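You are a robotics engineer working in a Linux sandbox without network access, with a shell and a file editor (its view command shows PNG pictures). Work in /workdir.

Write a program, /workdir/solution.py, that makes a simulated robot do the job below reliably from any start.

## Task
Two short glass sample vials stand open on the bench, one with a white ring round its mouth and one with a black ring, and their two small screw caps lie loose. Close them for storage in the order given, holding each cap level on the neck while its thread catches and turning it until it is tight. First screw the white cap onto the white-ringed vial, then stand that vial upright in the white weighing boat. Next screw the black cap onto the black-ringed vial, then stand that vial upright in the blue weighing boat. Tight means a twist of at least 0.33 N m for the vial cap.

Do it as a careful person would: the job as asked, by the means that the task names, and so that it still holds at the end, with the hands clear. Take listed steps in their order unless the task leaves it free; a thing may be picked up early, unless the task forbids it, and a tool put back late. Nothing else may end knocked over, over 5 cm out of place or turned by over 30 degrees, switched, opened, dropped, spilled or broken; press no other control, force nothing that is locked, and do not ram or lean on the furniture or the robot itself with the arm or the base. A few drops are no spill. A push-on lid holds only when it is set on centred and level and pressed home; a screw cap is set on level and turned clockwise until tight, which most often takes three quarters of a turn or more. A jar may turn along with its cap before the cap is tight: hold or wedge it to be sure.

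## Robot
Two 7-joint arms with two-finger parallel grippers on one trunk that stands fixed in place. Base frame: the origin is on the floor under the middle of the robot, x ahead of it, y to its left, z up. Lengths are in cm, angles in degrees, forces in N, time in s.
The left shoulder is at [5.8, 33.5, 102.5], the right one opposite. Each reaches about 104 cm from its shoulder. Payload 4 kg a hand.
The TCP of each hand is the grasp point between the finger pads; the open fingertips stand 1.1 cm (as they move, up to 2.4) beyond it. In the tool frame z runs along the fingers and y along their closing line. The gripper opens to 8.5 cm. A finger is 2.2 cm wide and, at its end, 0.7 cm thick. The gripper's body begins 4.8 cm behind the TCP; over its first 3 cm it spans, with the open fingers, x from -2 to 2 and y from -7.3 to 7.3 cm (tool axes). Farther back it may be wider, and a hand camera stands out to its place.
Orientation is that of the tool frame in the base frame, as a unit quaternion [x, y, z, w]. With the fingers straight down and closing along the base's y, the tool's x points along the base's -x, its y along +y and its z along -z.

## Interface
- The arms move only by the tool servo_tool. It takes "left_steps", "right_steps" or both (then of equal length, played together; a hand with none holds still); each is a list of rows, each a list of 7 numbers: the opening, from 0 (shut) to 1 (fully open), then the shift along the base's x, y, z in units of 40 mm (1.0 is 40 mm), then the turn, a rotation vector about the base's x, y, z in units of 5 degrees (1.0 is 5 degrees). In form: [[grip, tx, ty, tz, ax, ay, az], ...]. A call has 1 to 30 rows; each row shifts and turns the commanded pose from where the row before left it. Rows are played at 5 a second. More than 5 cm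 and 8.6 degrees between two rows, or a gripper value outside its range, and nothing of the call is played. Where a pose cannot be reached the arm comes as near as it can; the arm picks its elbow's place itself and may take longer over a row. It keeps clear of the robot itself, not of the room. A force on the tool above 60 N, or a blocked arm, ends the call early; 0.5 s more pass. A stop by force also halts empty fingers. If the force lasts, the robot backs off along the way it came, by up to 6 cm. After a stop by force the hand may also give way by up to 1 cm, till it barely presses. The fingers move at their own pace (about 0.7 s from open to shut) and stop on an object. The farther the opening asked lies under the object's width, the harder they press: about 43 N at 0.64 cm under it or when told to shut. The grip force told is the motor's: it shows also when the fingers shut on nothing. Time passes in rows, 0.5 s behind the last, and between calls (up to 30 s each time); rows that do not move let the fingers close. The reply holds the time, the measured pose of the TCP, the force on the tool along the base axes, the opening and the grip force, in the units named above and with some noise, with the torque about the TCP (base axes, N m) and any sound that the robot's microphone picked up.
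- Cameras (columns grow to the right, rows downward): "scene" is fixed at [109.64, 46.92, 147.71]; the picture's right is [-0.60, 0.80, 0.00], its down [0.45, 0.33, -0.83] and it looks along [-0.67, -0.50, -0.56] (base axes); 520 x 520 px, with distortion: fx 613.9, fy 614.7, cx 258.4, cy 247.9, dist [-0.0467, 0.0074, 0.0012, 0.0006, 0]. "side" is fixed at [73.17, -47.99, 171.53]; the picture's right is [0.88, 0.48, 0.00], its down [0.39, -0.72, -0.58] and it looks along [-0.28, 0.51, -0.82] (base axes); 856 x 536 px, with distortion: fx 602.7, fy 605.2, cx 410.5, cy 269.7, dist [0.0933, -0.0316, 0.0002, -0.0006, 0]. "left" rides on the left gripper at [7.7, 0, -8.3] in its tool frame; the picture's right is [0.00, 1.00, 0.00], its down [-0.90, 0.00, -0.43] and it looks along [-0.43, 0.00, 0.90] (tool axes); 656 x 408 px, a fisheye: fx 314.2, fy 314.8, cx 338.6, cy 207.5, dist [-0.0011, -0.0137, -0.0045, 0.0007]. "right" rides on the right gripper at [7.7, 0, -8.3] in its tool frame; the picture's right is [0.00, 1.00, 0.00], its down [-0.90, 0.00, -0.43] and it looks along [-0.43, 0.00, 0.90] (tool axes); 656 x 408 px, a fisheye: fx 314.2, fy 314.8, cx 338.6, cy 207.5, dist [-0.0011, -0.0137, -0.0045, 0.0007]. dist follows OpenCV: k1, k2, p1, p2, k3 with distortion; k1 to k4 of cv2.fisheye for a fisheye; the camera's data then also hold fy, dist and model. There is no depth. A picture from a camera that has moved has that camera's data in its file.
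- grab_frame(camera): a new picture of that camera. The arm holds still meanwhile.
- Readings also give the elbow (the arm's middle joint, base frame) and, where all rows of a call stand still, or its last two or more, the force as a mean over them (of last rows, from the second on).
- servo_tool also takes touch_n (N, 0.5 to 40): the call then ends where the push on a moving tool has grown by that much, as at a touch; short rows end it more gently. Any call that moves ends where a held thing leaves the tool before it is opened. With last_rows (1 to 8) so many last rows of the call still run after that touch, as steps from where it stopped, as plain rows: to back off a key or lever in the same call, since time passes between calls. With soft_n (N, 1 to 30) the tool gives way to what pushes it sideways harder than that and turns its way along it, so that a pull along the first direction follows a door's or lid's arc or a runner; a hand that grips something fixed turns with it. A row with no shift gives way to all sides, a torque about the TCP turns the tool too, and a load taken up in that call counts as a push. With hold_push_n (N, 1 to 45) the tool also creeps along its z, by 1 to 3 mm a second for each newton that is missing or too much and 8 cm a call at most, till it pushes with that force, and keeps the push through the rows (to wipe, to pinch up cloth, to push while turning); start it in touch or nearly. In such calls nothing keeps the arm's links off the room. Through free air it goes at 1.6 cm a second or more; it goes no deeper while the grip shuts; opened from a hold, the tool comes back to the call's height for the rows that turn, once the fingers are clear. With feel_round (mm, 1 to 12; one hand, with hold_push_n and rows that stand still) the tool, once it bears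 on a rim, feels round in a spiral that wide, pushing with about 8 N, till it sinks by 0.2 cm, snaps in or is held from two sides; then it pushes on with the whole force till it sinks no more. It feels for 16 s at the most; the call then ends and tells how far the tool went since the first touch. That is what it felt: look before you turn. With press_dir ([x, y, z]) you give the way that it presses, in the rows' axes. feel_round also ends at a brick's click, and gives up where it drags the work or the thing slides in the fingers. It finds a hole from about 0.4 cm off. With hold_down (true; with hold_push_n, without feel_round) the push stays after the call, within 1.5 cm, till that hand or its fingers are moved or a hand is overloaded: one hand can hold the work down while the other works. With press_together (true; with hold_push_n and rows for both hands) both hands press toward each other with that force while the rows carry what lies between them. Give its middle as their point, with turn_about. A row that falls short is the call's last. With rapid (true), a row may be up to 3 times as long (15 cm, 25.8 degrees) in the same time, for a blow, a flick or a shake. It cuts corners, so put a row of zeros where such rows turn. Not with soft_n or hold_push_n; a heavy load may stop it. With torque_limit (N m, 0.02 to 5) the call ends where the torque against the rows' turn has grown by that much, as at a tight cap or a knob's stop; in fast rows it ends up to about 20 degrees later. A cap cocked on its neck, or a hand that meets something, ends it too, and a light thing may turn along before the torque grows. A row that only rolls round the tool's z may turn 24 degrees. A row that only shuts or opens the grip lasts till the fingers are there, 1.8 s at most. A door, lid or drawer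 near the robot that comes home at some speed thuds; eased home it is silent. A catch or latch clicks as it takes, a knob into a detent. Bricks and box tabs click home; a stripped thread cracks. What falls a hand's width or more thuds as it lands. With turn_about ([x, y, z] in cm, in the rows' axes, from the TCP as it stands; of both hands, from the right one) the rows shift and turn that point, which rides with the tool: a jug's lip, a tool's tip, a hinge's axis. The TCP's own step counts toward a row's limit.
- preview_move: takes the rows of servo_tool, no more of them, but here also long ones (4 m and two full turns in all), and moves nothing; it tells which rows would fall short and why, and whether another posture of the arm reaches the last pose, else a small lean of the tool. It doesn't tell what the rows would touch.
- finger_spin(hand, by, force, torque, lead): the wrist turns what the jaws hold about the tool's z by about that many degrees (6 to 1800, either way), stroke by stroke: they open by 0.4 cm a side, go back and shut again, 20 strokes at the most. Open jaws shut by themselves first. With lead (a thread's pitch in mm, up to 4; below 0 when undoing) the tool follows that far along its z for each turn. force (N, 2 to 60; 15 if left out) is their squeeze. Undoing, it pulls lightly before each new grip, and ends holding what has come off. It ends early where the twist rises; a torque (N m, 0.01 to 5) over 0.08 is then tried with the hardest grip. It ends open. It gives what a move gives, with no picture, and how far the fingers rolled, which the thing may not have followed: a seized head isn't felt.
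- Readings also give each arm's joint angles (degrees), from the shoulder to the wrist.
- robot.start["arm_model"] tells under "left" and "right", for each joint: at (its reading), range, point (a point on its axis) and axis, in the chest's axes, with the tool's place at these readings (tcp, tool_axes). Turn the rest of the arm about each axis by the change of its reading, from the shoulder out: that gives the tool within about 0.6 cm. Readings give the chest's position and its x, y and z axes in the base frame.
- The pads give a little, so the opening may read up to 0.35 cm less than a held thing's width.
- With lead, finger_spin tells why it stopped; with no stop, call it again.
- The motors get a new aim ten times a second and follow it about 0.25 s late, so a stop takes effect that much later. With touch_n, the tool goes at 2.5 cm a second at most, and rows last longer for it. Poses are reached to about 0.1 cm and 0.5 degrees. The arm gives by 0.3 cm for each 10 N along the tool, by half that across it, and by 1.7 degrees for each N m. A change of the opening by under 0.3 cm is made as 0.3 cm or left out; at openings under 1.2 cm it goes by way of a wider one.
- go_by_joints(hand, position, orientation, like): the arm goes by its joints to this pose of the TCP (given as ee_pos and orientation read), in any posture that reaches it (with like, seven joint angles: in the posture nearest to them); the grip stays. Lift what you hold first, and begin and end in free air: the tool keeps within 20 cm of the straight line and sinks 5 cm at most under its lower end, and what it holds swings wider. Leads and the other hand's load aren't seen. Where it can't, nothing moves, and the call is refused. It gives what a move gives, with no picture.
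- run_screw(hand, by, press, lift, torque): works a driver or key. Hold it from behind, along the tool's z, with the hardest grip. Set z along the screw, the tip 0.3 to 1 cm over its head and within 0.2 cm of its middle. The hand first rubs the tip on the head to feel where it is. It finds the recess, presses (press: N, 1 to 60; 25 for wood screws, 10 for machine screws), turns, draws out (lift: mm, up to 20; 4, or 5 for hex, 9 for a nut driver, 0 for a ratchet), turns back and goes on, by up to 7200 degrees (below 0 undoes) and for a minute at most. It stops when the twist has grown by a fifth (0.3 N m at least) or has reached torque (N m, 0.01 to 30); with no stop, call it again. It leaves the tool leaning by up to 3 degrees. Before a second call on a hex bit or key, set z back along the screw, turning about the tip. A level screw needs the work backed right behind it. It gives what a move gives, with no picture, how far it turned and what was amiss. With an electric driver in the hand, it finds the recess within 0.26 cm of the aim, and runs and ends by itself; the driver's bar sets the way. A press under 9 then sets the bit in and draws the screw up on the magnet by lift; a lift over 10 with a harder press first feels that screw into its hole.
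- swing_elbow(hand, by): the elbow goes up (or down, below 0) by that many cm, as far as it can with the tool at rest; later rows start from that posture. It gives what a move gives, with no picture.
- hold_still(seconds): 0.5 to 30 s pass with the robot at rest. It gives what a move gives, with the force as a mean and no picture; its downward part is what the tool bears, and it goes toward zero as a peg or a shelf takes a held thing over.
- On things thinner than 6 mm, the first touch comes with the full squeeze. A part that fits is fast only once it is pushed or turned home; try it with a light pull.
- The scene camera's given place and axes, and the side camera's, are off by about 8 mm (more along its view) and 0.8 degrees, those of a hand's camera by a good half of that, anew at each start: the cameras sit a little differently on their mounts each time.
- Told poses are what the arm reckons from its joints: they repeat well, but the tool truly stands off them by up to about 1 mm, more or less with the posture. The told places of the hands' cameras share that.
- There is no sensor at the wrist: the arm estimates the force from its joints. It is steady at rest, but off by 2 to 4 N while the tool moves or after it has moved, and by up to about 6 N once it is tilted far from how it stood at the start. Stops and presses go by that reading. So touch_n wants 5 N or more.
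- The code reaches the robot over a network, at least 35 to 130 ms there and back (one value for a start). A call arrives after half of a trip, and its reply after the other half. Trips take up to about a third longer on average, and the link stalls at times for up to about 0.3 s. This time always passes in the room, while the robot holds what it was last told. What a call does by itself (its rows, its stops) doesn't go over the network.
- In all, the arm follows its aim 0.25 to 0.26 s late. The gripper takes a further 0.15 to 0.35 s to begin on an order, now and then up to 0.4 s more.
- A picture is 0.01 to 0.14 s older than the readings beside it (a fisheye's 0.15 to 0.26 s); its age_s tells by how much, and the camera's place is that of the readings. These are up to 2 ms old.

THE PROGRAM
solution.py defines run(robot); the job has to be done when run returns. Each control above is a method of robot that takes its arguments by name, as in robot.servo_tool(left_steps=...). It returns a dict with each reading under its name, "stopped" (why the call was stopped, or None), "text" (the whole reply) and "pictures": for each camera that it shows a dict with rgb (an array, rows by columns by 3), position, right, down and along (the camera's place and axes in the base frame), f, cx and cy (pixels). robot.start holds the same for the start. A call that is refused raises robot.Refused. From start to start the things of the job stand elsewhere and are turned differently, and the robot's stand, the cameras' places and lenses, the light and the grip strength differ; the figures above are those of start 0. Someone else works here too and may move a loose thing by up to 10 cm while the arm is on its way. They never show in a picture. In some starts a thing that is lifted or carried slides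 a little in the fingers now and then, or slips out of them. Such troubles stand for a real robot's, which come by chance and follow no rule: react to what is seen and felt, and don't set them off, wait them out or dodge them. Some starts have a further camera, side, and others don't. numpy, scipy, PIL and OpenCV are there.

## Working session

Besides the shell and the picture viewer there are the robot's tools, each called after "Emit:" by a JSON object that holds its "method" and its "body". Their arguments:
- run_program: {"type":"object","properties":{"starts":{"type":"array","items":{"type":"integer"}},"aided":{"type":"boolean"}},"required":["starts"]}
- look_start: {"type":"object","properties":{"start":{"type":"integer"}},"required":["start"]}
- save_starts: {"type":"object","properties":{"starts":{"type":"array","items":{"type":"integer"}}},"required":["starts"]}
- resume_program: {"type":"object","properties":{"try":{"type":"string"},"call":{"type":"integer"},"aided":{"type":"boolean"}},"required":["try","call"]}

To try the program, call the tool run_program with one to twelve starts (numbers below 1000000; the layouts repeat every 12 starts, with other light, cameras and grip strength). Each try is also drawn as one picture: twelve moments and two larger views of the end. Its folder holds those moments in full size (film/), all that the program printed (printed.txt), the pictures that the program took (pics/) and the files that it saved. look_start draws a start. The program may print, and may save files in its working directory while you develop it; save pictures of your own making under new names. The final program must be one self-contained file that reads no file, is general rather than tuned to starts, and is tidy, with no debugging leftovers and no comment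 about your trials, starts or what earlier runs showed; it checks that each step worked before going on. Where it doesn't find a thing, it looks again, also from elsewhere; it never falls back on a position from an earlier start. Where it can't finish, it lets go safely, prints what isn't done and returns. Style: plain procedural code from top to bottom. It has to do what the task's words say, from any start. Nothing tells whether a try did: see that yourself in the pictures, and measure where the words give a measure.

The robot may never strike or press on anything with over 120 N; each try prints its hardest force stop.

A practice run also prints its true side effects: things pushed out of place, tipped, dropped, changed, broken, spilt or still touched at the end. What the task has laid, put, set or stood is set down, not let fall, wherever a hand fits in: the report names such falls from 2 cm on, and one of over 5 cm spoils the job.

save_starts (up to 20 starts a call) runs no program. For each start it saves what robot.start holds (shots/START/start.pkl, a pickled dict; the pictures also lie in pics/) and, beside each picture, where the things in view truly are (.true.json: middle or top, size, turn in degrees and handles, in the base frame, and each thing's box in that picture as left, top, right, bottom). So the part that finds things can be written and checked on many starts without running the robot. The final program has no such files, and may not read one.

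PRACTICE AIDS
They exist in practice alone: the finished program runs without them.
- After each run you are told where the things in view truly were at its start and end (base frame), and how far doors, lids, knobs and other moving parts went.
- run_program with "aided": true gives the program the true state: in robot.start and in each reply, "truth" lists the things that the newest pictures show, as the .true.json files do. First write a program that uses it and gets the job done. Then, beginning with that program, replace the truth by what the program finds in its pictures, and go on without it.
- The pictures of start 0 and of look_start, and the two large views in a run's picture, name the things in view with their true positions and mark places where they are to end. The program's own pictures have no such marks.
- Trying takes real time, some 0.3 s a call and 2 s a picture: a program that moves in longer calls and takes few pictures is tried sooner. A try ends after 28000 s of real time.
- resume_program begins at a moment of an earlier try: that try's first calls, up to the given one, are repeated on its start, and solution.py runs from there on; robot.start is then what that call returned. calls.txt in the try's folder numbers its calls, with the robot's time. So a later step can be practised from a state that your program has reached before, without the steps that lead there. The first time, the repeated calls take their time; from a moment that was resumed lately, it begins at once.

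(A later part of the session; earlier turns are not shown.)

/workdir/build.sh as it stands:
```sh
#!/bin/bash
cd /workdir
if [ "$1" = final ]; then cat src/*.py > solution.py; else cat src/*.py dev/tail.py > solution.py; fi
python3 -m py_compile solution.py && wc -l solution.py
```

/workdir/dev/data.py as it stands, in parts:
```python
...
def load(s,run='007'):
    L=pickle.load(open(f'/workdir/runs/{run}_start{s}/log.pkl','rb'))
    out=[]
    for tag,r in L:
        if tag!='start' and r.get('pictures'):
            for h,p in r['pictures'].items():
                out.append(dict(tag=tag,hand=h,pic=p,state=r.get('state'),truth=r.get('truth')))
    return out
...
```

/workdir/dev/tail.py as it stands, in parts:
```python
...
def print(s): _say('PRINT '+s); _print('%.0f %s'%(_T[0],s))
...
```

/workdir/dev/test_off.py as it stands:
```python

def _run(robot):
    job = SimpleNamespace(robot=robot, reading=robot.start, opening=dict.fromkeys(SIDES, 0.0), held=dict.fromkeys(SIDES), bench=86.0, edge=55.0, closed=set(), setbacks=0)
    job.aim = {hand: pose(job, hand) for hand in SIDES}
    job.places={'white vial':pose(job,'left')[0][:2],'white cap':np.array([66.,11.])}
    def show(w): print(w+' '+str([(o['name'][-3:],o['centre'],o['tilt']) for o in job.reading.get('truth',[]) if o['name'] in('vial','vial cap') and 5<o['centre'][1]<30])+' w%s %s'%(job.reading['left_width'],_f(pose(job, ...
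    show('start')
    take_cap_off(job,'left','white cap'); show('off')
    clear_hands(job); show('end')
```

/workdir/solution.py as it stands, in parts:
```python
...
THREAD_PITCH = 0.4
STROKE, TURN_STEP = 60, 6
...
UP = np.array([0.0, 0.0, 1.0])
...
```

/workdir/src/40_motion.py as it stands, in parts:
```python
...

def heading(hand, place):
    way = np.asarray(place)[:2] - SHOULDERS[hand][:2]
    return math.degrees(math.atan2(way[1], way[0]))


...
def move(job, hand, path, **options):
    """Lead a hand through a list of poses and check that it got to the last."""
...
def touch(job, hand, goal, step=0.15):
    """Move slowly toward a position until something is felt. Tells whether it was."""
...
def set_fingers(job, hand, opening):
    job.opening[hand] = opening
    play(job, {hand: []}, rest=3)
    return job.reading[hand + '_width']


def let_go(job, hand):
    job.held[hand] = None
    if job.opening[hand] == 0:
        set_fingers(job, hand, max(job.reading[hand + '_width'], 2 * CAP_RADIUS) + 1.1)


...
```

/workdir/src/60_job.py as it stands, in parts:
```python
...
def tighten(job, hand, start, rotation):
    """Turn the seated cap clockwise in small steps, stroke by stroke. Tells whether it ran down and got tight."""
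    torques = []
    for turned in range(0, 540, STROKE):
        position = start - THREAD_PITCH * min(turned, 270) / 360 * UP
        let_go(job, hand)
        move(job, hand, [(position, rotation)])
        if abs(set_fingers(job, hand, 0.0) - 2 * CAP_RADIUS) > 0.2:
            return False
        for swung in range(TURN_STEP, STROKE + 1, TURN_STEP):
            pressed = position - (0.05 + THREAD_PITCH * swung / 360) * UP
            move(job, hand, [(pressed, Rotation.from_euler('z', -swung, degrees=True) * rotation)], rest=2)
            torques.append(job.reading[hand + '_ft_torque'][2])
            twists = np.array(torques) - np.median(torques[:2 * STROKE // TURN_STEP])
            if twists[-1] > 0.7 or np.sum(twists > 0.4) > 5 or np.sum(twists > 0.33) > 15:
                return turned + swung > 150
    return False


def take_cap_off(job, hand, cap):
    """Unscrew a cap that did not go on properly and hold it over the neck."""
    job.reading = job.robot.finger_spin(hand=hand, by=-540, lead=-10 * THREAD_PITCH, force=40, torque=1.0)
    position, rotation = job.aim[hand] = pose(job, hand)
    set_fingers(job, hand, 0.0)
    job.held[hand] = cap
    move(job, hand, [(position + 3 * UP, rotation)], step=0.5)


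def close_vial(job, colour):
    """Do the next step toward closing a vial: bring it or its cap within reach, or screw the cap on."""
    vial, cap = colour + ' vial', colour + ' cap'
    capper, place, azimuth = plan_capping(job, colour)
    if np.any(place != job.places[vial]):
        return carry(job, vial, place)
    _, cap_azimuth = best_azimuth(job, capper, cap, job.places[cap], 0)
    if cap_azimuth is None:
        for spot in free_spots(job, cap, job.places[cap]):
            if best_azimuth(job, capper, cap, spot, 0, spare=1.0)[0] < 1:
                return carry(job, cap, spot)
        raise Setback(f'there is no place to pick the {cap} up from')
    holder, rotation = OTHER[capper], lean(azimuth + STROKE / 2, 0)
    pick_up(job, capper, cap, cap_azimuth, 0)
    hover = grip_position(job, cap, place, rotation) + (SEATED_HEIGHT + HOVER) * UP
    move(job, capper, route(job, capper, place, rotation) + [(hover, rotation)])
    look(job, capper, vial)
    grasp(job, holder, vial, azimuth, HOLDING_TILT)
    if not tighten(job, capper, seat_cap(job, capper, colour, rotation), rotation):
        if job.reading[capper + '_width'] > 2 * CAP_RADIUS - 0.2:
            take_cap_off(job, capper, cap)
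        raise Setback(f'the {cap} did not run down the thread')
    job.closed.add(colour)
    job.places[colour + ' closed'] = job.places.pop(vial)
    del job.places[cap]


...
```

```bash
cd /workdir && sed 's/ J\[[^]]*\]//' runs/013_start55/trace.txt | cut -c1-420 | head -20; python3 - <<'E'
import pickle
L=pickle.load(open('/workdir/runs/013_start55/log.pkl','rb'))
print('\n'.join(l for l in L[0][2]['text'].split('\n') if not l.startswith(('right_','chest'))))
E
```

```text
   0.0 PRINT start [('ial', [69.1, 20.1, 89.0], 0), ('cap', [69.3, 20.0, 92.1], 27)] w2.69 R(70,0)
   0.0 > take_cap_off(left,white cap)
 238.4    #1 finge{'by': -540, 'lead': -4.0, 'force': 40, 'torque': 1.0} l [69.2,19.95,94.27] R(41,0) w3.91 F[-1.5,0.1,0.8] T-0.1 oT-0.15 ff0.0 !! fingers rolled: -90.0 / strokes: 4 / stopped: it turns too hard, or the strokes slip, at about 0.76 N m
 240.0    #2 servo l [69.2,19.95,94.28] R(41,0) w2.45 F[-1.6,0.2,0.8] T-0.1 oT-0.16 ff38.3
 242.0    #3 servo l [69.18,19.97,97.26] R(41,0) w2.45 F[-1.0,2.1,-0.4] T-0.09 oT-0.19 ff39.4
 242.0 PRINT off [('ial', [68.8, 19.6, 89.0], 1), ('cap', [68.8, 19.6, 95.0], 1)] w2.45 R(41,0)
 242.0 > clear_hands()
 243.6    #4 servo r [68.37,19.23,88.62] R(40,70) w3.72 F[-1.2,0.5,4.9] T-0.21 oT-0.09 ff0.0
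 243.6 > withdraw(right)
 245.9    #5 servo r [63.35,15.06,103.05] R(40,70) w3.72 F[-1.4,0.6,3.2] T-0.4 oT-0.14 ff0.1
 251.2    #6 go_by r [49.93,-42.02,109.96] R(0,20) w3.72 F[1.7,3.0,2.0] T-0.05 oT-0.07 ff0.1
 251.2 > set_down(left,[66.0, 12.0],R(41,0))
 253.8    #7 servo l [65.94,12.04,89.44] R(41,0) w2.45 F[-1.5,0.5,0.3] T-0.08 oT-0.06 ff39.4
 254.8    #8 servo{'touch_n': 6} l [65.95,12.04,89.45] R(41,0) w2.45 F[-1.5,0.7,0.3] T-0.08 oT-0.07 ff38.6
 257.1    #9 servo{'touch_n': 6} l [65.94,12.04,88.89] R(41,0) w2.45 F[-1.5,0.1,1.4] T-0.08 oT-0.05 ff38.6 !! stopped in row 8 (left hand): the force on the tool changed by as much as was asked; the commanded pose now lies on the row's line, as far along as the tool got
 259.1    #10 servo l [65.94,12.03,88.89] R(41,0) w3.53 F[-1.1,0.1,0.8] T-0.08 oT-0.04 ff0.0
 259.1 > withdraw(left)
 261.0    #11 servo l [65.03,12.41,103.03] R(41,0) w3.53 F[-2.3,-0.8,0.9] T-0.04 oT-0.03 ff0.1
 265.3    #12 go_by l [50.01,42.06,110.0] R(-0,20) w3.53 F[-0.9,-0.7,1.4] T0.06 oT-0.11 ff0.0
 265.3 PRINT end [('ial', [68.7, 19.6, 89.0], 0), ('cap', [65.6, 11.7, 86.6], 0)] w3.53 R(-0,20)
time: 238.4
left_ee_pos: [69.2, 19.95, 94.27]
left_orientation: [0.936, 0.351, -0.001, 0.001]
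left_ft_force: [-1.5, 0.1, 0.8]
left_mean force: [-1.62, 0.44, 0.6]
left_ft_torque: [-0.1, -0.3, -0.1]
left_width: 3.91
left_finger_force: 0.0
left_joint angles: [16.7, 52.3, 15.6, 43.9, -12.5, 85.0, -46.9]
left_elbow: [38.1, 24.02, 128.11]
fingers rolled: -90.0
strokes: 4
stopped: it turns too hard, or the strokes slip, at about 0.76 N m
```

```bash
cd /workdir && python3 - <<'E'
def sub(f,a,b):
    s=open('src/'+f).read(); assert s.count(a)==1,(f,a,s.count(a)); open('src/'+f,'w').write(s.replace(a,b))
s=open('src/60_job.py').read()
a=s.index('def take_cap_off'); b=s.index('def close_vial')
s=s[:a]+'''def take_cap_off(job, hand, cap, rotation):
    """Turn a cap that did not go on properly back, stroke by stroke, until a light pull lifts it off."""
    for _ in range(0, 540, STROKE):
        position = job.aim[hand][0]
        if not touch(job, hand, position + 2 * UP):
            job.held[hand] = cap
            return
        let_go(job, hand)
        move(job, hand, [(position, clockwise(rotation, STROKE))])
        set_fingers(job, hand, 0.0)
        move(job, hand, [(position + THREAD_PITCH * STROKE / 360 * UP, rotation)])


'''+s[b:]
open('src/60_job.py','w').write(s)
sub('60_job.py',"Rotation.from_euler('z', -swung, degrees=True) * rotation","clockwise(rotation, swung)")
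sub('60_job.py',"take_cap_off(job, capper, cap)","take_cap_off(job, capper, cap, rotation)")
sub('40_motion.py','''def heading(''','''def clockwise(rotation, angle):
    return Rotation.from_euler('z', -angle, degrees=True) * rotation


def heading(''')
E
sed -i "s/take_cap_off(job,'left','white cap')/take_cap_off(job,'left','white cap',lean(70,0))/" dev/test_off.py; cat src/*.py dev/tail.py dev/test_off.py > solution.py
```

```text
(no output)
```

Emit:
{"method": "resume_program", "body": {"try": "012_start55", "call": 116, "aided": true}}

```text
start 55: the program ran to its end; ended at 239 s after 10 calls; force stops 0; side effects: none; picture: runs/014_start55/film.png
truly, at the start (base frame, cm): vial middle [80.5, 17.1, 89.0], turned 14.0 degrees; weighing boat middle [77.7, -3.0, 87.0], turned -137.0 degrees; vial middle [65.1, -7.3, 89.0], turned 165.0 degrees; weighing boat middle [79.7, -17.2, 87.0], turned -130.0 degrees; vial cap middle [72.0, -23.0, 86.6], turned -90.0 degrees
truly, at the end (base frame, cm): vial middle [69.2, 20.0, 89.0], turned 14.0 degrees; weighing boat middle [77.7, -3.0, 87.0], turned -137.0 degrees; vial middle [65.1, -7.3, 89.0], turned 165.0 degrees; weighing boat middle [79.7, -17.2, 87.0], turned -130.0 degrees; vial cap middle [72.0, -23.0, 86.6], turned -90.0 degrees; vial cap middle [65.6, 12.1, 86.6], turned -67.0 degrees; tall vial middle [90.0, 45.0, 90.8], turned -90.0 degrees
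truly, parts that move: balance tare button slides from 0 (shut) to 2 (open) mm: -0 at the start, -0 to -0 on the way, -0 at the end
0 start [('ial', [69.1, 20.1, 89.0], 0), ('cap', [69.3, 20.0, 92.1], 27)] w2.69 R(70,0)
215 off [('ial', [69.2, 20.0, 89.0], 0), ('cap', [69.2, 20.0, 94.0], 27)] w2.69 R(70,0)
239 end [('ial', [69.2, 20.0, 89.0], 0), ('cap', [65.6, 12.1, 86.6], 0)] w3.84 R(0,20)
```

Emit:
{"method": "resume_program", "body": {"try": "012_start48", "call": 104, "aided": true}}

```text
start 48: the program ran to its end; ended at 238 s after 30 calls; force stops 0; side effects: vial in1 is still touched; picture: runs/015_start48/film.png
truly, at the start (base frame, cm): vial middle [63.5, 26.4, 89.0], turned -28.0 degrees; weighing boat middle [76.6, 10.6, 87.0], turned -144.0 degrees; vial middle [56.7, -28.8, 89.0], turned -7.0 degrees; weighing boat middle [60.3, 2.4, 87.0], turned -30.0 degrees; vial cap middle [67.0, -18.0, 86.6], turned -90.0 degrees
truly, at the end (base frame, cm): vial middle [62.9, 26.0, 91.4], turned -26.0 degrees; weighing boat middle [76.6, 10.6, 87.0], turned -144.0 degrees; vial middle [56.7, -28.8, 89.0], turned -7.0 degrees; weighing boat middle [60.3, 2.4, 87.0], turned -30.0 degrees; vial cap middle [62.8, 25.9, 94.4], turned -30.0 degrees; teaspoon middle [84.0, 28.0, 86.7], turned -86.0 degrees; vial cap middle [85.0, 50.0, 95.3], turned -90.0 degrees; tall vial middle [85.0, 50.0, 90.8], turned -90.0 degrees; balance tare button middle [95.2, 25.0, 91.7], slid to -0.0 (shut 0.0, open 0.2); large beaker middle [102.0, 9.0, 90.7], turned -90.0 degrees; vial cap middle [67.0, -18.0, 86.6], turned -90.0 degrees; vial cap middle [85.0, 67.7, 95.6], turned -80.0 degrees
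truly, parts that move: balance tare button slides from 0 (shut) to 2 (open) mm: -0 at the start, -0 to -0 on the way, -0 at the end; pellet press power button slides from 0 (shut) to 2 (open) mm: -0 at the start, -0 to -0 on the way, -0 at the end; pellet press guard door turns from 0 (shut) to 115 (open) degrees: 0 at the start, 0 to 0 on the way, 0 at the end; mixer cup slides from 0 (shut) to 3 (open) mm: -0 at the start, -0 to -0 on the way, -0 at the end; top bench unit drawer slides from 0 (shut) to 475 (open) mm: 0 at the start, 0 to 0 on the way, 0 at the end; balance right door slides from 0 (shut) to 150 (open) mm: 0 at the start, 0 to 0 on the way, 0 at the end
0 start [('ial', [63.6, 26.3, 89.0], 0), ('cap', [63.5, 26.3, 91.7], 0)] w2.41 R(36,0)
^^^^^^^^^^^^^^^^^^^^
  File "solution.py", line 865, in w
    t=_tm.process_time(); r=fn(*a,**k)
                            ~~^^^^^^^^
  File "solution.py", line 759, in take_cap_off
    move(job, hand, [(position + THREAD_PITCH * STROKE / 360 * UP, rotation)])
    ~~~~^^^^^^^^^^^^^^^^^^^^^^^^^^^^^^^^^^^^^^^^^^^^^^^^^^^^^^^^^^^^^^^^^^^^^^
  File "solution.py", line 354, in move
    raise Setback(f'the {hand} hand cannot reach its place')
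<run_path>.Setback: the left hand cannot reach its place
```

```bash
cd /workdir && sed 's/ J\[[^]]*\]//' runs/015_start48/trace.txt | cut -c1-130 | head -34; python3 - <<'E'
import pickle
L=pickle.load(open('/workdir/runs/015_start48/log.pkl','rb'))
for i in range(0,30,5):
  for j in (i,i+3): print(j+1,[(o['name'][-3:],o['centre'],o['yaw'],o['tilt']) for o in L[j][2].get('truth',[]) if o['name'] in('vial','vial cap') and 20<o['centre'][1]<30],L[j][2]['right_ft_force'])
E
```

```text
   0.0 PRINT start [('ial', [63.6, 26.3, 89.0], 0), ('cap', [63.5, 26.3, 91.7], 0)] w2.41 R(36,0)
   0.0 > take_cap_off(left,white cap,R(70,0))
 172.6    #1 servo{'touch_n': 6} l [63.52,26.37,94.17] R(36,0) w2.41 F[2.5,-1.1,-0.8] T0.36 oT-0.85 ff43.8 !! stopped in row 8 (le
 174.1    #2 servo l [63.46,26.35,94.21] R(34,0) w3.53 F[0.5,-1.0,0.2] T-0.13 oT-0.37 ff0.0
 175.7    #3 servo l [63.49,26.32,93.72] R(9,0) w3.53 F[0.4,0.7,0.4] T-0.06 oT-0.38 ff0.1
 177.3    #4 servo l [63.49,26.32,93.73] R(9,0) w2.41 F[0.3,1.0,0.0] T-0.16 oT-0.42 ff43.5
 179.9    #5 servo l [63.49,26.32,93.75] R(69,0) w2.41 F[0.8,-0.5,0.1] T-0.14 oT-0.53 ff43.9
 181.9    #6 servo{'touch_n': 6} l [63.54,26.39,94.34] R(69,1) w2.41 F[-0.9,-0.2,-1.5] T-0.11 oT-0.51 ff44.1 !! stopped in row 7 (
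 183.3    #7 servo l [63.52,26.28,94.34] R(68,0) w3.47 F[1.9,-1.2,-1.3] T-0.13 oT-0.57 ff0.0
 185.8    #8 servo l [63.47,26.34,93.65] R(8,0) w3.47 F[1.5,-0.2,-1.1] T-0.04 oT-0.57 ff0.0
 187.6    #9 servo l [63.47,26.37,93.67] R(8,0) w2.41 F[0.8,1.5,0.1] T-0.05 oT-0.86 ff43.9
 190.2    #10 servo l [63.51,26.3,93.72] R(69,0) w2.41 F[0.0,0.3,0.7] T-0.12 oT-0.5 ff44.0
 192.2    #11 servo{'touch_n': 6} l [63.53,26.35,94.26] R(69,1) w2.41 F[-0.2,0.3,-1.5] T-0.04 oT-0.55 ff44.2 !! stopped in row 7 (
 193.8    #12 servo l [63.43,26.36,94.23] R(69,0) w3.47 F[0.7,0.4,-0.2] T-0.11 oT-0.33 ff0.0
 196.4    #13 servo l [63.52,26.32,93.85] R(8,0) w3.47 F[0.8,-0.9,1.6] T-0.14 oT-0.62 ff0.1
 198.0    #14 servo l [63.52,26.38,93.96] R(9,0) w2.44 F[1.1,0.3,4.1] T-0.12 oT-0.77 ff44.0
 200.6    #15 servo l [63.51,26.4,94.14] R(68,0) w2.41 F[1.8,1.6,3.5] T-0.1 oT-0.17 ff44.0
 203.3    #16 servo{'touch_n': 6} l [63.54,26.43,94.9] R(69,1) w2.41 F[1.5,0.7,0.4] T-0.18 oT-0.34 ff43.9 !! stopped in row 11 (le
 204.8    #17 servo l [63.48,26.34,94.85] R(69,0) w3.47 F[-0.1,-0.9,-0.1] T-0.05 oT-0.17 ff0.0
 207.4    #18 servo l [63.72,26.37,94.11] R(8,0) w3.47 F[5.2,0.2,4.2] T0.03 oT-0.51 ff1.0
 209.0    #19 servo l [63.71,26.53,94.17] R(9,1) w2.49 F[4.7,1.4,4.2] T0.04 oT-0.7 ff43.5
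 211.6    #20 servo l [63.57,26.64,94.25] R(69,1) w2.35 F[2.4,4.3,3.5] T-0.23 oT-0.3 ff44.0
 214.2    #21 servo{'touch_n': 6} l [63.65,26.71,95.02] R(69,1) w2.35 F[2.7,0.0,0.4] T0.11 oT-0.48 ff43.5 !! stopped in row 10 (le
 215.8    #22 servo l [63.65,26.7,95.02] R(69,1) w3.47 F[2.2,0.0,0.0] T0.1 oT-0.38 ff0.1
 218.4    #23 servo l [63.77,26.74,94.2] R(9,1) w3.47 F[1.8,0.7,1.2] T-0.01 oT-0.43 ff0.2
 219.9    #24 servo l [63.79,26.51,94.31] R(8,1) w2.69 F[2.8,-2.2,4.5] T-0.29 oT-0.2 ff43.7
 222.5    #25 servo l [63.72,26.84,94.34] R(68,1) w2.72 F[0.8,-0.1,5.1] T-0.62 oT-0.02 ff44.0
 224.9    #26 servo{'touch_n': 6} l [63.72,26.87,95.01] R(68,1) w2.72 F[2.3,0.6,1.1] T-0.03 oT-0.4 ff43.7 !! stopped in row 9 (lef
 226.5    #27 servo l [63.64,26.66,95.01] R(69,1) w3.81 F[2.1,0.3,0.4] T-0.08 oT-0.42 ff0.0
 229.1    #28 servo l [64.07,26.63,94.26] R(9,2) w3.84 F[10.0,-2.7,1.8] T0.08 oT-0.65 ff1.8
 235.1    #29 servo l [64.09,26.56,94.27] R(9,2) w3.64 F[10.7,-2.2,2.5] T0.11 oT-0.57 ff44.0
 237.7    #30 servo l [64.35,27.81,94.42] R(69,2) w0.0 F[14.6,10.8,-0.2] T0.05 oT-0.49 ff35.3
 237.7 Traceback (most recent call last):
  File "solution.py", line 893, in run
1 [('ial', [63.6, 26.4, 89.5], -31.0, 1), ('cap', [63.5, 26.3, 92.2], 86.0, 1)] [-5.9, 0.5, -2.8]
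4 [('ial', [63.6, 26.3, 89.5], -31.0, 1), ('cap', [63.6, 26.3, 92.2], 87.0, 1)] [-4.7, 0.4, -2.3]
6 [('ial', [63.6, 26.4, 90.0], -31.0, 1), ('cap', [63.6, 26.4, 92.8], 147.0, 1)] [-4.5, 0.1, -0.3]
9 [('ial', [63.6, 26.4, 90.0], -31.0, 1), ('cap', [63.6, 26.4, 92.8], 147.0, 1)] [-6.3, -0.4, -2.6]
11 [('ial', [63.6, 26.5, 90.5], -31.0, 1), ('cap', [63.6, 26.4, 93.4], -153.0, 1)] [-4.1, 0.1, -1.1]
14 [('ial', [63.6, 26.4, 90.4], -31.0, 1), ('cap', [63.6, 26.4, 93.3], -153.0, 1)] [-5.3, -1.3, -3.7]
16 [('ial', [63.6, 26.5, 91.2], -31.0, 2), ('cap', [63.6, 26.4, 94.2], -93.0, 2)] [-3.6, -1.2, -3.9]
19 [('ial', [63.3, 26.5, 90.7], -31.0, 1), ('cap', [63.3, 26.4, 93.6], -93.0, 1)] [-6.4, -0.1, -6.3]
21 [('ial', [63.6, 26.4, 91.4], -30.0, 1), ('cap', [63.5, 26.3, 94.3], -34.0, 1)] [-4.3, 0.3, -1.3]
24 [('ial', [63.5, 26.4, 91.2], -30.0, 2), ('cap', [63.5, 26.4, 94.2], -34.0, 2)] [-6.1, 1.9, -6.5]
26 [('ial', [63.6, 26.4, 91.9], -25.0, 2), ('cap', [63.5, 26.4, 94.9], -29.0, 2)] [-6.6, -2.3, -3.1]
29 [('ial', [62.9, 26.9, 91.6], -25.0, 2), ('cap', [62.9, 26.8, 94.6], -29.0, 2)] [-13.0, 3.3, -3.6]
```

```bash
cd /workdir && python3 - <<'E'
s=open('src/60_job.py').read()
a=s.index('def take_cap_off'); b=s.index('def close_vial')
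s=s[:a]+'''def take_cap_off(job, hand, cap, rotation):
    """Lift off a cap that did not go on properly; if it resists a light pull, turn it back first."""
    for strokes in (0, 360 // STROKE):
        for _ in range(strokes):
            position = job.aim[hand][0]
            let_go(job, hand)
            move(job, hand, [(position, clockwise(rotation, STROKE))])
            set_fingers(job, hand, 0.0)
            move(job, hand, [(position + THREAD_PITCH * STROKE / 360 * UP, rotation)])
        if not touch(job, hand, job.aim[hand][0] + 2 * UP):
            job.held[hand] = cap
            return


'''+s[b:]
open('src/60_job.py','w').write(s)
E
cat src/*.py dev/tail.py dev/test_off.py > solution.py
```

```text
(no output)
```

Emit:
{"method": "resume_program", "body": {"try": "012_start48", "call": 104, "aided": true}}

```text
start 48: the program ran to its end; ended at 251 s after 35 calls; force stops 0; side effects: none; picture: runs/016_start48/film.png
truly, at the start (base frame, cm): vial middle [63.5, 26.4, 89.0], turned -28.0 degrees; weighing boat middle [76.6, 10.6, 87.0], turned -144.0 degrees; vial middle [56.7, -28.8, 89.0], turned -7.0 degrees; weighing boat middle [60.3, 2.4, 87.0], turned -30.0 degrees; vial cap middle [67.0, -18.0, 86.6], turned -90.0 degrees
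truly, at the end (base frame, cm): vial middle [63.6, 26.4, 89.0], turned -31.0 degrees; weighing boat middle [76.6, 10.6, 87.0], turned -144.0 degrees; vial middle [56.7, -28.8, 89.0], turned -7.0 degrees; weighing boat middle [60.3, 2.4, 87.0], turned -30.0 degrees; vial cap middle [67.0, -18.0, 86.6], turned -90.0 degrees; vial cap middle [85.0, 50.0, 95.3], turned -90.0 degrees; tall vial middle [85.0, 50.0, 90.8], turned -90.0 degrees; vial cap middle [66.0, 12.0, 86.6], turned 89.0 degrees; stirring rod middle [83.0, -30.0, 86.3], turned -88.0 degrees; teaspoon middle [84.0, 28.0, 86.7], turned -86.0 degrees
truly, parts that move: balance tare button slides from 0 (shut) to 2 (open) mm: -0 at the start, -0 to -0 on the way, -0 at the end
0 start [('ial', [63.6, 26.3, 89.0], 0), ('cap', [63.5, 26.3, 91.7], 0)] w2.41 R(36,0)
226 off [('ial', [63.6, 26.4, 89.5], 1), ('cap', [63.6, 26.4, 94.7], 1)] w2.44 R(68,0)
251 end [('ial', [63.6, 26.4, 89.0], 0), ('cap', [66.0, 12.0, 86.6], 0)] w3.53 R(-0,20)
```

```bash
cd /workdir && ./build.sh && rm -rf src_v2 && cp -r src src_v2
```

```text
897 solution.py
```

Emit:
{"method": "run_program", "body": {"starts": [55,61,62,63,64,65,66,60,68,69,70,71], "aided": true}}

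```text
start 55: the program ran to its end; ended at 673 s after 397 calls; force stops 0; side effects: none; picture: runs/017_start55/film.png
truly, at the start (base frame, cm): vial middle [80.5, 17.1, 89.0], turned 14.0 degrees; weighing boat middle [77.7, -3.0, 87.0], turned -137.0 degrees; vial middle [65.1, -7.3, 89.0], turned 165.0 degrees; weighing boat middle [79.7, -17.2, 87.0], turned -130.0 degrees; vial cap middle [72.0, -23.0, 86.6], turned -90.0 degrees
truly, at the end (base frame, cm): vial middle [77.7, -3.1, 89.4], turned -10.0 degrees; weighing boat middle [77.7, -3.0, 87.0], turned -137.0 degrees; vial middle [80.1, -17.2, 89.4], turned 147.0 degrees; weighing boat middle [79.7, -17.2, 87.0], turned -130.0 degrees; vial cap middle [90.0, 45.0, 95.3], turned -90.0 degrees; vial cap middle [80.1, -17.2, 92.1], turned -31.0 degrees; tall vial middle [90.0, 45.0, 90.8], turned -90.0 degrees
truly, parts that move: pellet press power button slides from 0 (shut) to 2 (open) mm: -0 at the start, -0 to -0 on the way, -0 at the end; balance tare button slides from 0 (shut) to 2 (open) mm: -0 at the start, -0 to -0 on the way, -0 at the end; pellet press release button slides from 0 (shut) to 2 (open) mm: -0 at the start, -0 to -0 on the way, -0 at the end; mixer cup slides from 0 (shut) to 3 (open) mm: -0 at the start, -0 to -0 on the way, -0 at the end; pellet press start button slides from 0 (shut) to 2 (open) mm: -0 at the start, -0 to -0 on the way, -0 at the end; pellet press guard door turns from 0 (shut) to 115 (open) degrees: 0 at the start, 0 to 0 on the way, 0 at the end; balance right door slides from 0 (shut) to 150 (open) mm: 0 at the start, 0 to 0 on the way, 0 at the end; balance sliding lid slides from 0 (shut) to 150 (open) mm: 0 at the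 start, 0 to 0 on the way, 0 at the end
673 Both vials are closed tight and stand in their boats.

start 61: the program ran to its end; ended at 689 s after 398 calls; force stops 0; side effects: none; picture: runs/017_start61/film.png
truly, at the start (base frame, cm): vial middle [64.8, 25.2, 89.0], turned -164.0 degrees; weighing boat middle [85.1, 6.7, 87.0], turned 97.0 degrees; vial middle [73.0, 18.7, 89.0], turned 123.0 degrees; weighing boat middle [86.8, 19.4, 87.0], turned 163.0 degrees; vial cap middle [77.0, -13.0, 86.6], turned -90.0 degrees
truly, at the end (base frame, cm): vial middle [85.4, 6.8, 89.4], turned 169.0 degrees; weighing boat middle [85.1, 6.7, 87.0], turned 97.0 degrees; vial middle [86.9, 19.3, 89.4], turned 113.0 degrees; weighing boat middle [86.7, 19.4, 87.0], turned 163.0 degrees
truly, parts that move: pellet press power button slides from 0 (shut) to 2 (open) mm: -0 at the start, -0 to -0 on the way, -0 at the end; mixer cup slides from 0 (shut) to 3 (open) mm: -0 at the start, -0 to -0 on the way, -0 at the end; balance tare button slides from 0 (shut) to 2 (open) mm: -0 at the start, -0 to -0 on the way, -0 at the end; pellet press release button slides from 0 (shut) to 2 (open) mm: -0 at the start, -0 to -0 on the way, -0 at the end; balance right door slides from 0 (shut) to 150 (open) mm: 0 at the start, 0 to 0 on the way, 0 at the end; pellet press start button slides from 0 (shut) to 2 (open) mm: -0 at the start, -0 to -0 on the way, -0 at the end; balance sliding lid slides from 0 (shut) to 150 (open) mm: 0 at the start, 0 to 0 on the way, 0 at the end
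689 Both vials are closed tight and stand in their boats.

start 62: the program ran to its end; ended at 699 s after 421 calls; force stops 0; side effects: none; picture: runs/017_start62/film.png
truly, at the start (base frame, cm): vial middle [79.4, 0.1, 89.0], turned 163.0 degrees; weighing boat middle [79.3, -9.0, 87.0], turned -34.0 degrees; vial middle [68.5, 2.0, 89.0], turned 127.0 degrees; weighing boat middle [77.9, -25.6, 87.0], turned 142.0 degrees; vial cap middle [72.0, -18.0, 86.6], turned -90.0 degrees; vial cap middle [72.0, 18.0, 86.6], turned -90.0 degrees
truly, at the end (base frame, cm): vial middle [79.4, -8.9, 89.4], turned 151.0 degrees; weighing boat middle [79.3, -9.0, 87.0], turned -34.0 degrees; vial middle [71.4, -29.7, 89.4], turned 77.0 degrees; weighing boat middle [71.2, -29.7, 87.0], turned 142.0 degrees; vial cap middle [71.4, -29.7, 92.1], turned -60.0 degrees; vial cap middle [90.0, 50.0, 95.3], turned -90.0 degrees
truly, parts that move: balance tare button slides from 0 (shut) to 2 (open) mm: -0 at the start, -0 to -0 on the way, -0 at the end; pellet press power button slides from 0 (shut) to 2 (open) mm: -0 at the start, -0 to -0 on the way, -0 at the end; pellet press release button slides from 0 (shut) to 2 (open) mm: -0 at the start, -0 to -0 on the way, -0 at the end; pellet press start button slides from 0 (shut) to 2 (open) mm: -0 at the start, -0 to -0 on the way, -0 at the end; pellet press guard door turns from 0 (shut) to 115 (open) degrees: 0 at the start, 0 to 0 on the way, 0 at the end; mixer cup slides from 0 (shut) to 3 (open) mm: -0 at the start, -0 to -0 on the way, -0 at the end; balance right door slides from 0 (shut) to 150 (open) mm: 0 at the start, 0 to 0 on the way, 0 at the end
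700 Both vials are closed tight and stand in their boats.

start 63: the program ran to its end; ended at 658 s after 393 calls; force stops 0; side effects: none; picture: runs/017_start63/film.png
truly, at the start (base frame, cm): vial middle [73.5, -0.5, 89.0], turned 101.0 degrees; weighing boat middle [83.7, -4.4, 87.0], turned 164.0 degrees; vial middle [63.3, -21.7, 89.0], turned -59.0 degrees; weighing boat middle [76.0, -14.6, 87.0], turned -176.0 degrees; vial cap middle [72.0, 13.0, 86.6], turned -90.0 degrees; vial cap middle [72.0, -23.0, 86.6], turned -90.0 degrees
truly, at the end (base frame, cm): vial middle [83.9, -4.3, 89.4], turned 92.0 degrees; weighing boat middle [83.7, -4.4, 87.0], turned 164.0 degrees; vial middle [76.1, -14.7, 89.4], turned -58.0 degrees; weighing boat middle [76.0, -14.6, 87.0], turned -176.0 degrees; vial cap middle [76.1, -14.7, 92.1], turned -23.0 degrees; vial cap middle [90.0, 45.0, 95.3], turned -90.0 degrees; tall vial middle [90.0, 45.0, 90.8], turned -90.0 degrees
truly, parts that move: pellet press power button slides from 0 (shut) to 2 (open) mm: -0 at the start, -0 to -0 on the way, -0 at the end; balance tare button slides from 0 (shut) to 2 (open) mm: -0 at the start, -0 to -0 on the way, -0 at the end; pellet press release button slides from 0 (shut) to 2 (open) mm: -0 at the start, -0 to -0 on the way, -0 at the end; mixer cup slides from 0 (shut) to 3 (open) mm: -0 at the start, -0 to -0 on the way, -0 at the end; pellet press start button slides from 0 (shut) to 2 (open) mm: -0 at the start, -0 to -0 on the way, -0 at the end; pellet press guard door turns from 0 (shut) to 115 (open) degrees: 0 at the start, 0 to 0 on the way, 0 at the end; balance right door slides from 0 (shut) to 150 (open) mm: 0 at the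 start, 0 to 0 on the way, 0 at the end
658 Both vials are closed tight and stand in their boats.

start 64: the program ran to its end; ended at 654 s after 387 calls; force stops 0; side effects: none; picture: runs/017_start64/film.png
truly, at the start (base frame, cm): vial middle [83.8, -2.0, 89.0], turned -50.0 degrees; weighing boat middle [62.8, 21.5, 87.0], turned 25.0 degrees; vial middle [61.0, 10.7, 89.0], turned 64.0 degrees; weighing boat middle [74.8, 3.9, 87.0], turned -66.0 degrees; vial cap middle [72.0, -18.0, 86.6], turned -90.0 degrees
truly, at the end (base frame, cm): vial middle [62.9, 21.5, 89.4], turned -28.0 degrees; weighing boat middle [62.8, 21.5, 87.0], turned 25.0 degrees; vial middle [75.1, 3.8, 89.4], turned 51.0 degrees; weighing boat middle [74.8, 3.9, 87.0], turned -66.0 degrees; vial cap middle [62.9, 21.5, 92.1], turned -76.0 degrees; vial cap middle [90.0, 50.0, 95.3], turned -90.0 degrees
truly, parts that move: balance tare button slides from 0 (shut) to 2 (open) mm: -0 at the start, -0 to -0 on the way, -0 at the end; pellet press power button slides from 0 (shut) to 2 (open) mm: -0 at the start, -0 to -0 on the way, -0 at the end; pellet press release button slides from 0 (shut) to 2 (open) mm: -0 at the start, -0 to -0 on the way, -0 at the end; pellet press start button slides from 0 (shut) to 2 (open) mm: -0 at the start, -0 to -0 on the way, -0 at the end; pellet press guard door turns from 0 (shut) to 115 (open) degrees: 0 at the start, 0 to 0 on the way, 0 at the end; mixer cup slides from 0 (shut) to 3 (open) mm: -0 at the start, -0 to -0 on the way, -0 at the end; balance right door slides from 0 (shut) to 150 (open) mm: 0 at the start, 0 to 0 on the way, 0 at the end
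654 Both vials are closed tight and stand in their boats.

start 65: the program ran to its end; ended at 532 s after 322 calls; force stops 0; side effects: none; picture: runs/017_start65/film.png
truly, at the start (base frame, cm): vial middle [63.9, 8.0, 89.0], turned 126.0 degrees; weighing boat middle [57.0, 9.7, 87.0], turned -94.0 degrees; vial middle [56.0, -2.4, 89.0], turned 121.0 degrees; weighing boat middle [69.0, -6.0, 87.0], turned 116.0 degrees; vial cap middle [67.0, -18.0, 86.6], turned -90.0 degrees
truly, at the end (base frame, cm): vial middle [57.4, 8.7, 89.4], turned 125.0 degrees; weighing boat middle [57.3, 8.7, 87.0], turned -90.0 degrees; vial middle [69.0, -6.0, 89.4], turned 113.0 degrees; weighing boat middle [69.0, -6.0, 87.0], turned 116.0 degrees; vial cap middle [57.4, 8.7, 92.1], turned 129.0 degrees; vial cap middle [85.0, 50.0, 95.3], turned -90.0 degrees; tall vial middle [85.0, 50.0, 90.8], turned -90.0 degrees; stirring rod middle [83.0, -30.0, 86.3], turned -88.0 degrees; teaspoon middle [84.0, 28.0, 86.7], turned -86.0 degrees; vial cap middle [69.0, -6.0, 92.1], turned 3.0 degrees
truly, parts that move: balance tare button slides from 0 (shut) to 2 (open) mm: -0 at the start, -0 to -0 on the way, -0 at the end; pellet press power button slides from 0 (shut) to 2 (open) mm: -0 at the start, -0 to -0 on the way, -0 at the end; pellet press release button slides from 0 (shut) to 2 (open) mm: -0 at the start, -0 to -0 on the way, -0 at the end; pellet press start button slides from 0 (shut) to 2 (open) mm: -0 at the start, -0 to -0 on the way, -0 at the end; pellet press guard door turns from 0 (shut) to 115 (open) degrees: 0 at the start, 0 to 0 on the way, 0 at the end; mixer cup slides from 0 (shut) to 3 (open) mm: -0 at the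 start, -0 to -0 on the way, -0 at the end; balance right door slides from 0 (shut) to 150 (open) mm: 0 at the start, 0 to 0 on the way, 0 at the end; pellet press ram slides from 0 (shut) to 10 (open) mm: -0 at the start, -0 to -0 on the way, -0 at the end
532 Both vials are closed tight and stand in their boats.

start 66: the program ran to its end; ended at 710 s after 410 calls; force stops 0; side effects: none; picture: runs/017_start66/film.png
truly, at the start (base frame, cm): vial middle [76.8, 9.5, 89.0], turned -50.0 degrees; weighing boat middle [74.0, -1.6, 87.0], turned 129.0 degrees; vial middle [59.7, -14.9, 89.0], turned -53.0 degrees; weighing boat middle [62.4, -6.7, 87.0], turned -115.0 degrees; vial cap middle [72.0, -23.0, 86.6], turned -90.0 degrees
truly, at the end (base frame, cm): vial middle [74.1, -1.6, 89.4], turned -59.0 degrees; weighing boat middle [74.0, -1.6, 87.0], turned 129.0 degrees; vial middle [62.5, -6.8, 89.4], turned -46.0 degrees; weighing boat middle [62.4, -6.7, 87.0], turned -115.0 degrees; vial cap middle [62.5, -6.8, 92.1], turned -21.0 degrees; vial cap middle [90.0, 45.0, 95.3], turned -90.0 degrees; tall vial middle [90.0, 45.0, 90.8], turned -90.0 degrees
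truly, parts that move: pellet press power button slides from 0 (shut) to 2 (open) mm: -0 at the start, -0 to -0 on the way, -0 at the end; balance tare button slides from 0 (shut) to 2 (open) mm: -0 at the start, -0 to -0 on the way, -0 at the end; pellet press release button slides from 0 (shut) to 2 (open) mm: -0 at the start, -0 to -0 on the way, -0 at the end; mixer cup slides from 0 (shut) to 3 (open) mm: -0 at the start, -0 to -0 on the way, -0 at the end; pellet press start button slides from 0 (shut) to 2 (open) mm: -0 at the start, -0 to -0 on the way, -0 at the end; pellet press guard door turns from 0 (shut) to 115 (open) degrees: 0 at the start, 0 to 0 on the way, 0 at the end; balance right door slides from 0 (shut) to 150 (open) mm: 0 at the start, 0 to 0 on the way, 0 at the end
710 Both vials are closed tight and stand in their boats.

start 60: the program ran to its end; ended at 583 s after 337 calls; force stops 0; side effects: none; picture: runs/017_start60/film.png
truly, at the start (base frame, cm): vial middle [63.5, 26.4, 89.0], turned -28.0 degrees; weighing boat middle [76.6, 10.6, 87.0], turned -144.0 degrees; vial middle [56.7, -28.8, 89.0], turned -7.0 degrees; weighing boat middle [60.3, 2.4, 87.0], turned -30.0 degrees; vial cap middle [67.0, 18.0, 86.6], turned -90.0 degrees
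truly, at the end (base frame, cm): vial middle [76.7, 10.7, 89.4], turned -43.0 degrees; weighing boat middle [76.6, 10.6, 87.0], turned -144.0 degrees; vial middle [60.5, 2.4, 89.4], turned 20.0 degrees; weighing boat middle [60.3, 2.4, 87.0], turned -30.0 degrees; vial cap middle [85.0, 50.0, 95.3], turned -90.0 degrees; tall vial middle [85.0, 50.0, 90.8], turned -90.0 degrees; stirring rod middle [83.0, -30.0, 86.3], turned -88.0 degrees; teaspoon middle [84.0, 28.0, 86.7], turned -86.0 degrees; vial cap middle [60.5, 2.4, 92.1], turned -8.0 degrees; vial cap middle [76.7, 10.7, 92.1], turned 74.0 degrees
truly, parts that move: pellet press power button slides from 0 (shut) to 2 (open) mm: -0 at the start, -0 to -0 on the way, -0 at the end; balance tare button slides from 0 (shut) to 2 (open) mm: -0 at the start, -0 to -0 on the way, -0 at the end; pellet press release button slides from 0 (shut) to 2 (open) mm: -0 at the start, -0 to -0 on the way, -0 at the end; pellet press start button slides from 0 (shut) to 2 (open) mm: -0 at the start, -0 to -0 on the way, -0 at the end; pellet press guard door turns from 0 (shut) to 115 (open) degrees: 0 at the start, 0 to 0 on the way, 0 at the end; mixer cup slides from 0 (shut) to 3 (open) mm: -0 at the start, -0 to -0 on the way, -0 at the end; balance right door slides from 0 (shut) to 150 (open) mm: 0 at the start, 0 to 0 on the way, 0 at the end; top bench unit drawer slides from 0 (shut) to 475 (open) mm: 0 at the start, 0 to 0 on the way, 0 at the end
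557 Setback: the white closed has been moved.
583 Both vials are closed tight and stand in their boats.

start 68: the program ran to its end; ended at 505 s after 303 calls; force stops 0; side effects: none; picture: runs/017_start68/film.png
truly, at the start (base frame, cm): vial middle [69.5, 22.2, 89.0], turned 3.0 degrees; weighing boat middle [63.7, 6.8, 87.0], turned 128.0 degrees; vial middle [67.9, -28.4, 89.0], turned 150.0 degrees; weighing boat middle [67.9, -8.2, 87.0], turned 74.0 degrees; vial cap middle [67.0, -18.0, 86.6], turned -90.0 degrees
truly, at the end (base frame, cm): vial middle [63.8, 6.7, 89.4], turned -9.0 degrees; weighing boat middle [63.7, 6.8, 87.0], turned 128.0 degrees; vial middle [68.2, -8.1, 89.4], turned 166.0 degrees; weighing boat middle [67.9, -8.2, 87.0], turned 74.0 degrees; vial cap middle [85.0, 50.0, 95.3], turned -90.0 degrees; tall vial middle [85.0, 50.0, 90.8], turned -90.0 degrees; vial cap middle [63.8, 6.7, 92.1], turned -1.0 degrees; stirring rod middle [83.0, -30.0, 86.3], turned -88.0 degrees; vial cap middle [68.2, -8.1, 92.1], turned -13.0 degrees; teaspoon middle [84.0, 28.0, 86.7], turned -86.0 degrees
truly, parts that move: balance tare button slides from 0 (shut) to 2 (open) mm: -0 at the start, -0 to -0 on the way, -0 at the end; pellet press power button slides from 0 (shut) to 2 (open) mm: -0 at the start, -0 to -0 on the way, -0 at the end; pellet press release button slides from 0 (shut) to 2 (open) mm: -0 at the start, -0 to -0 on the way, -0 at the end; pellet press start button slides from 0 (shut) to 2 (open) mm: -0 at the start, -0 to -0 on the way, -0 at the end; pellet press guard door turns from 0 (shut) to 115 (open) degrees: 0 at the start, 0 to 0 on the way, 0 at the end; mixer cup slides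 from 0 (shut) to 3 (open) mm: -0 at the start, -0 to -0 on the way, -0 at the end; balance right door slides from 0 (shut) to 150 (open) mm: 0 at the start, 0 to 0 on the way, 0 at the end; pellet press ram slides from 0 (shut) to 10 (open) mm: -0 at the start, -0 to -0 on the way, -0 at the end
505 Both vials are closed tight and stand in their boats.

start 69: the program ran to its end; ended at 703 s after 409 calls; force stops 0; side effects: none; picture: runs/017_start69/film.png
truly, at the start (base frame, cm): vial middle [74.1, 2.1, 89.0], turned -60.0 degrees; weighing boat middle [84.6, 5.8, 87.0], turned 154.0 degrees; vial middle [79.3, -15.4, 89.0], turned -122.0 degrees; weighing boat middle [62.9, -5.1, 87.0], turned -179.0 degrees
truly, at the end (base frame, cm): vial middle [84.5, 6.0, 89.4], turned -58.0 degrees; weighing boat middle [84.5, 5.8, 87.0], turned 153.0 degrees; vial middle [63.3, -4.9, 89.4], turned -109.0 degrees; weighing boat middle [62.9, -5.1, 87.0], turned -179.0 degrees; vial cap middle [63.3, -4.9, 92.1], turned -8.0 degrees; vial cap middle [90.0, 55.0, 95.3], turned -90.0 degrees
truly, parts that move: balance tare button slides from 0 (shut) to 2 (open) mm: -0 at the start, -0 to -0 on the way, -0 at the end; pellet press power button slides from 0 (shut) to 2 (open) mm: -0 at the start, -0 to -0 on the way, -0 at the end; pellet press release button slides from 0 (shut) to 2 (open) mm: -0 at the start, -0 to -0 on the way, -0 at the end; pellet press start button slides from 0 (shut) to 2 (open) mm: -0 at the start, -0 to -0 on the way, -0 at the end; mixer cup slides from 0 (shut) to 3 (open) mm: -0 at the start, -0 to -0 on the way, -0 at the end; pellet press guard door turns from 0 (shut) to 115 (open) degrees: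 0 at the start, 0 to 0 on the way, 0 at the end; balance right door slides from 0 (shut) to 150 (open) mm: 0 at the start, 0 to 0 on the way, 0 at the end; pellet press ram slides from 0 (shut) to 10 (open) mm: -0 at the start, -0 to -0 on the way, -0 at the end
703 Both vials are closed tight and stand in their boats.

start 70: the program ran to its end; ended at 482 s after 304 calls; force stops 0; side effects: none; picture: runs/017_start70/film.png
truly, at the start (base frame, cm): vial middle [55.7, 28.0, 89.0], turned 134.0 degrees; weighing boat middle [70.6, 7.6, 87.0], turned 96.0 degrees; vial middle [65.9, -23.8, 89.0], turned -84.0 degrees; weighing boat middle [73.5, -1.8, 87.0], turned -179.0 degrees; vial cap middle [67.0, -18.0, 86.6], turned -90.0 degrees; vial cap middle [67.0, 18.0, 86.6], turned -90.0 degrees
truly, at the end (base frame, cm): vial middle [70.7, 7.6, 89.4], turned 109.0 degrees; weighing boat middle [70.6, 7.6, 87.0], turned 96.0 degrees; vial middle [73.7, -1.6, 89.4], turned -75.0 degrees; weighing boat middle [73.5, -1.8, 87.0], turned -179.0 degrees; vial cap middle [85.0, 50.0, 95.3], turned -90.0 degrees; tall vial middle [85.0, 50.0, 90.8], turned -90.0 degrees; stirring rod middle [83.0, -30.0, 86.3], turned -88.0 degrees; vial cap middle [70.7, 7.6, 92.1], turned 69.0 degrees; teaspoon middle [84.0, 28.0, 86.7], turned -86.0 degrees
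truly, parts that move: balance tare button slides from 0 (shut) to 2 (open) mm: -0 at the start, -0 to -0 on the way, -0 at the end; pellet press power button slides from 0 (shut) to 2 (open) mm: -0 at the start, -0 to -0 on the way, -0 at the end; pellet press release button slides from 0 (shut) to 2 (open) mm: -0 at the start, -0 to -0 on the way, -0 at the end; pellet press start button slides from 0 (shut) to 2 (open) mm: -0 at the start, -0 to -0 on the way, -0 at the end; pellet press guard door turns from 0 (shut) to 115 (open) degrees: 0 at the start, 0 to 0 on the way, 0 at the end; mixer cup slides from 0 (shut) to 3 (open) mm: -0 at the start, -0 to -0 on the way, -0 at the end; balance right door slides from 0 (shut) to 150 (open) mm: 0 at the start, 0 to 0 on the way, 0 at the end; pellet press ram slides from 0 (shut) to 10 (open) mm: -0 at the start, -0 to -0 on the way, -0 at the end
482 Both vials are closed tight and stand in their boats.

start 71: the program ran to its end; ended at 580 s after 356 calls; force stops 0; side effects: none; picture: runs/017_start71/film.png
truly, at the start (base frame, cm): vial middle [65.5, 37.3, 89.0], turned -88.0 degrees; weighing boat middle [76.4, 6.4, 87.0], turned -163.0 degrees; vial middle [63.5, -18.0, 89.0], turned 100.0 degrees; weighing boat middle [80.7, 16.4, 87.0], turned 96.0 degrees; vial cap middle [72.0, 23.0, 86.6], turned -90.0 degrees
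truly, at the end (base frame, cm): vial middle [76.5, 6.3, 89.4], turned -112.0 degrees; weighing boat middle [76.4, 6.4, 87.0], turned -163.0 degrees; vial middle [80.8, 16.5, 89.4], turned 122.0 degrees; weighing boat middle [80.7, 16.4, 87.0], turned 96.0 degrees; vial cap middle [80.8, 16.5, 92.1], turned -6.0 degrees; vial cap middle [90.0, 55.0, 95.3], turned -90.0 degrees
truly, parts that move: balance tare button slides from 0 (shut) to 2 (open) mm: -0 at the start, -0 to -0 on the way, -0 at the end; pellet press power button slides from 0 (shut) to 2 (open) mm: -0 at the start, -0 to -0 on the way, -0 at the end; pellet press release button slides from 0 (shut) to 2 (open) mm: -0 at the start, -0 to -0 on the way, -0 at the end; pellet press start button slides from 0 (shut) to 2 (open) mm: -0 at the start, -0 to -0 on the way, -0 at the end; mixer cup slides from 0 (shut) to 3 (open) mm: -0 at the start, -0 to -0 on the way, -0 at the end; pellet press guard door turns from 0 (shut) to 115 (open) degrees: 0 at the start, 0 to 0 on the way, 0 at the end; top bench unit drawer slides from 0 (shut) to 475 (open) mm: 0 at the start, 0 to 0 on the way, 0 at the end
580 Both vials are closed tight and stand in their boats.
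```

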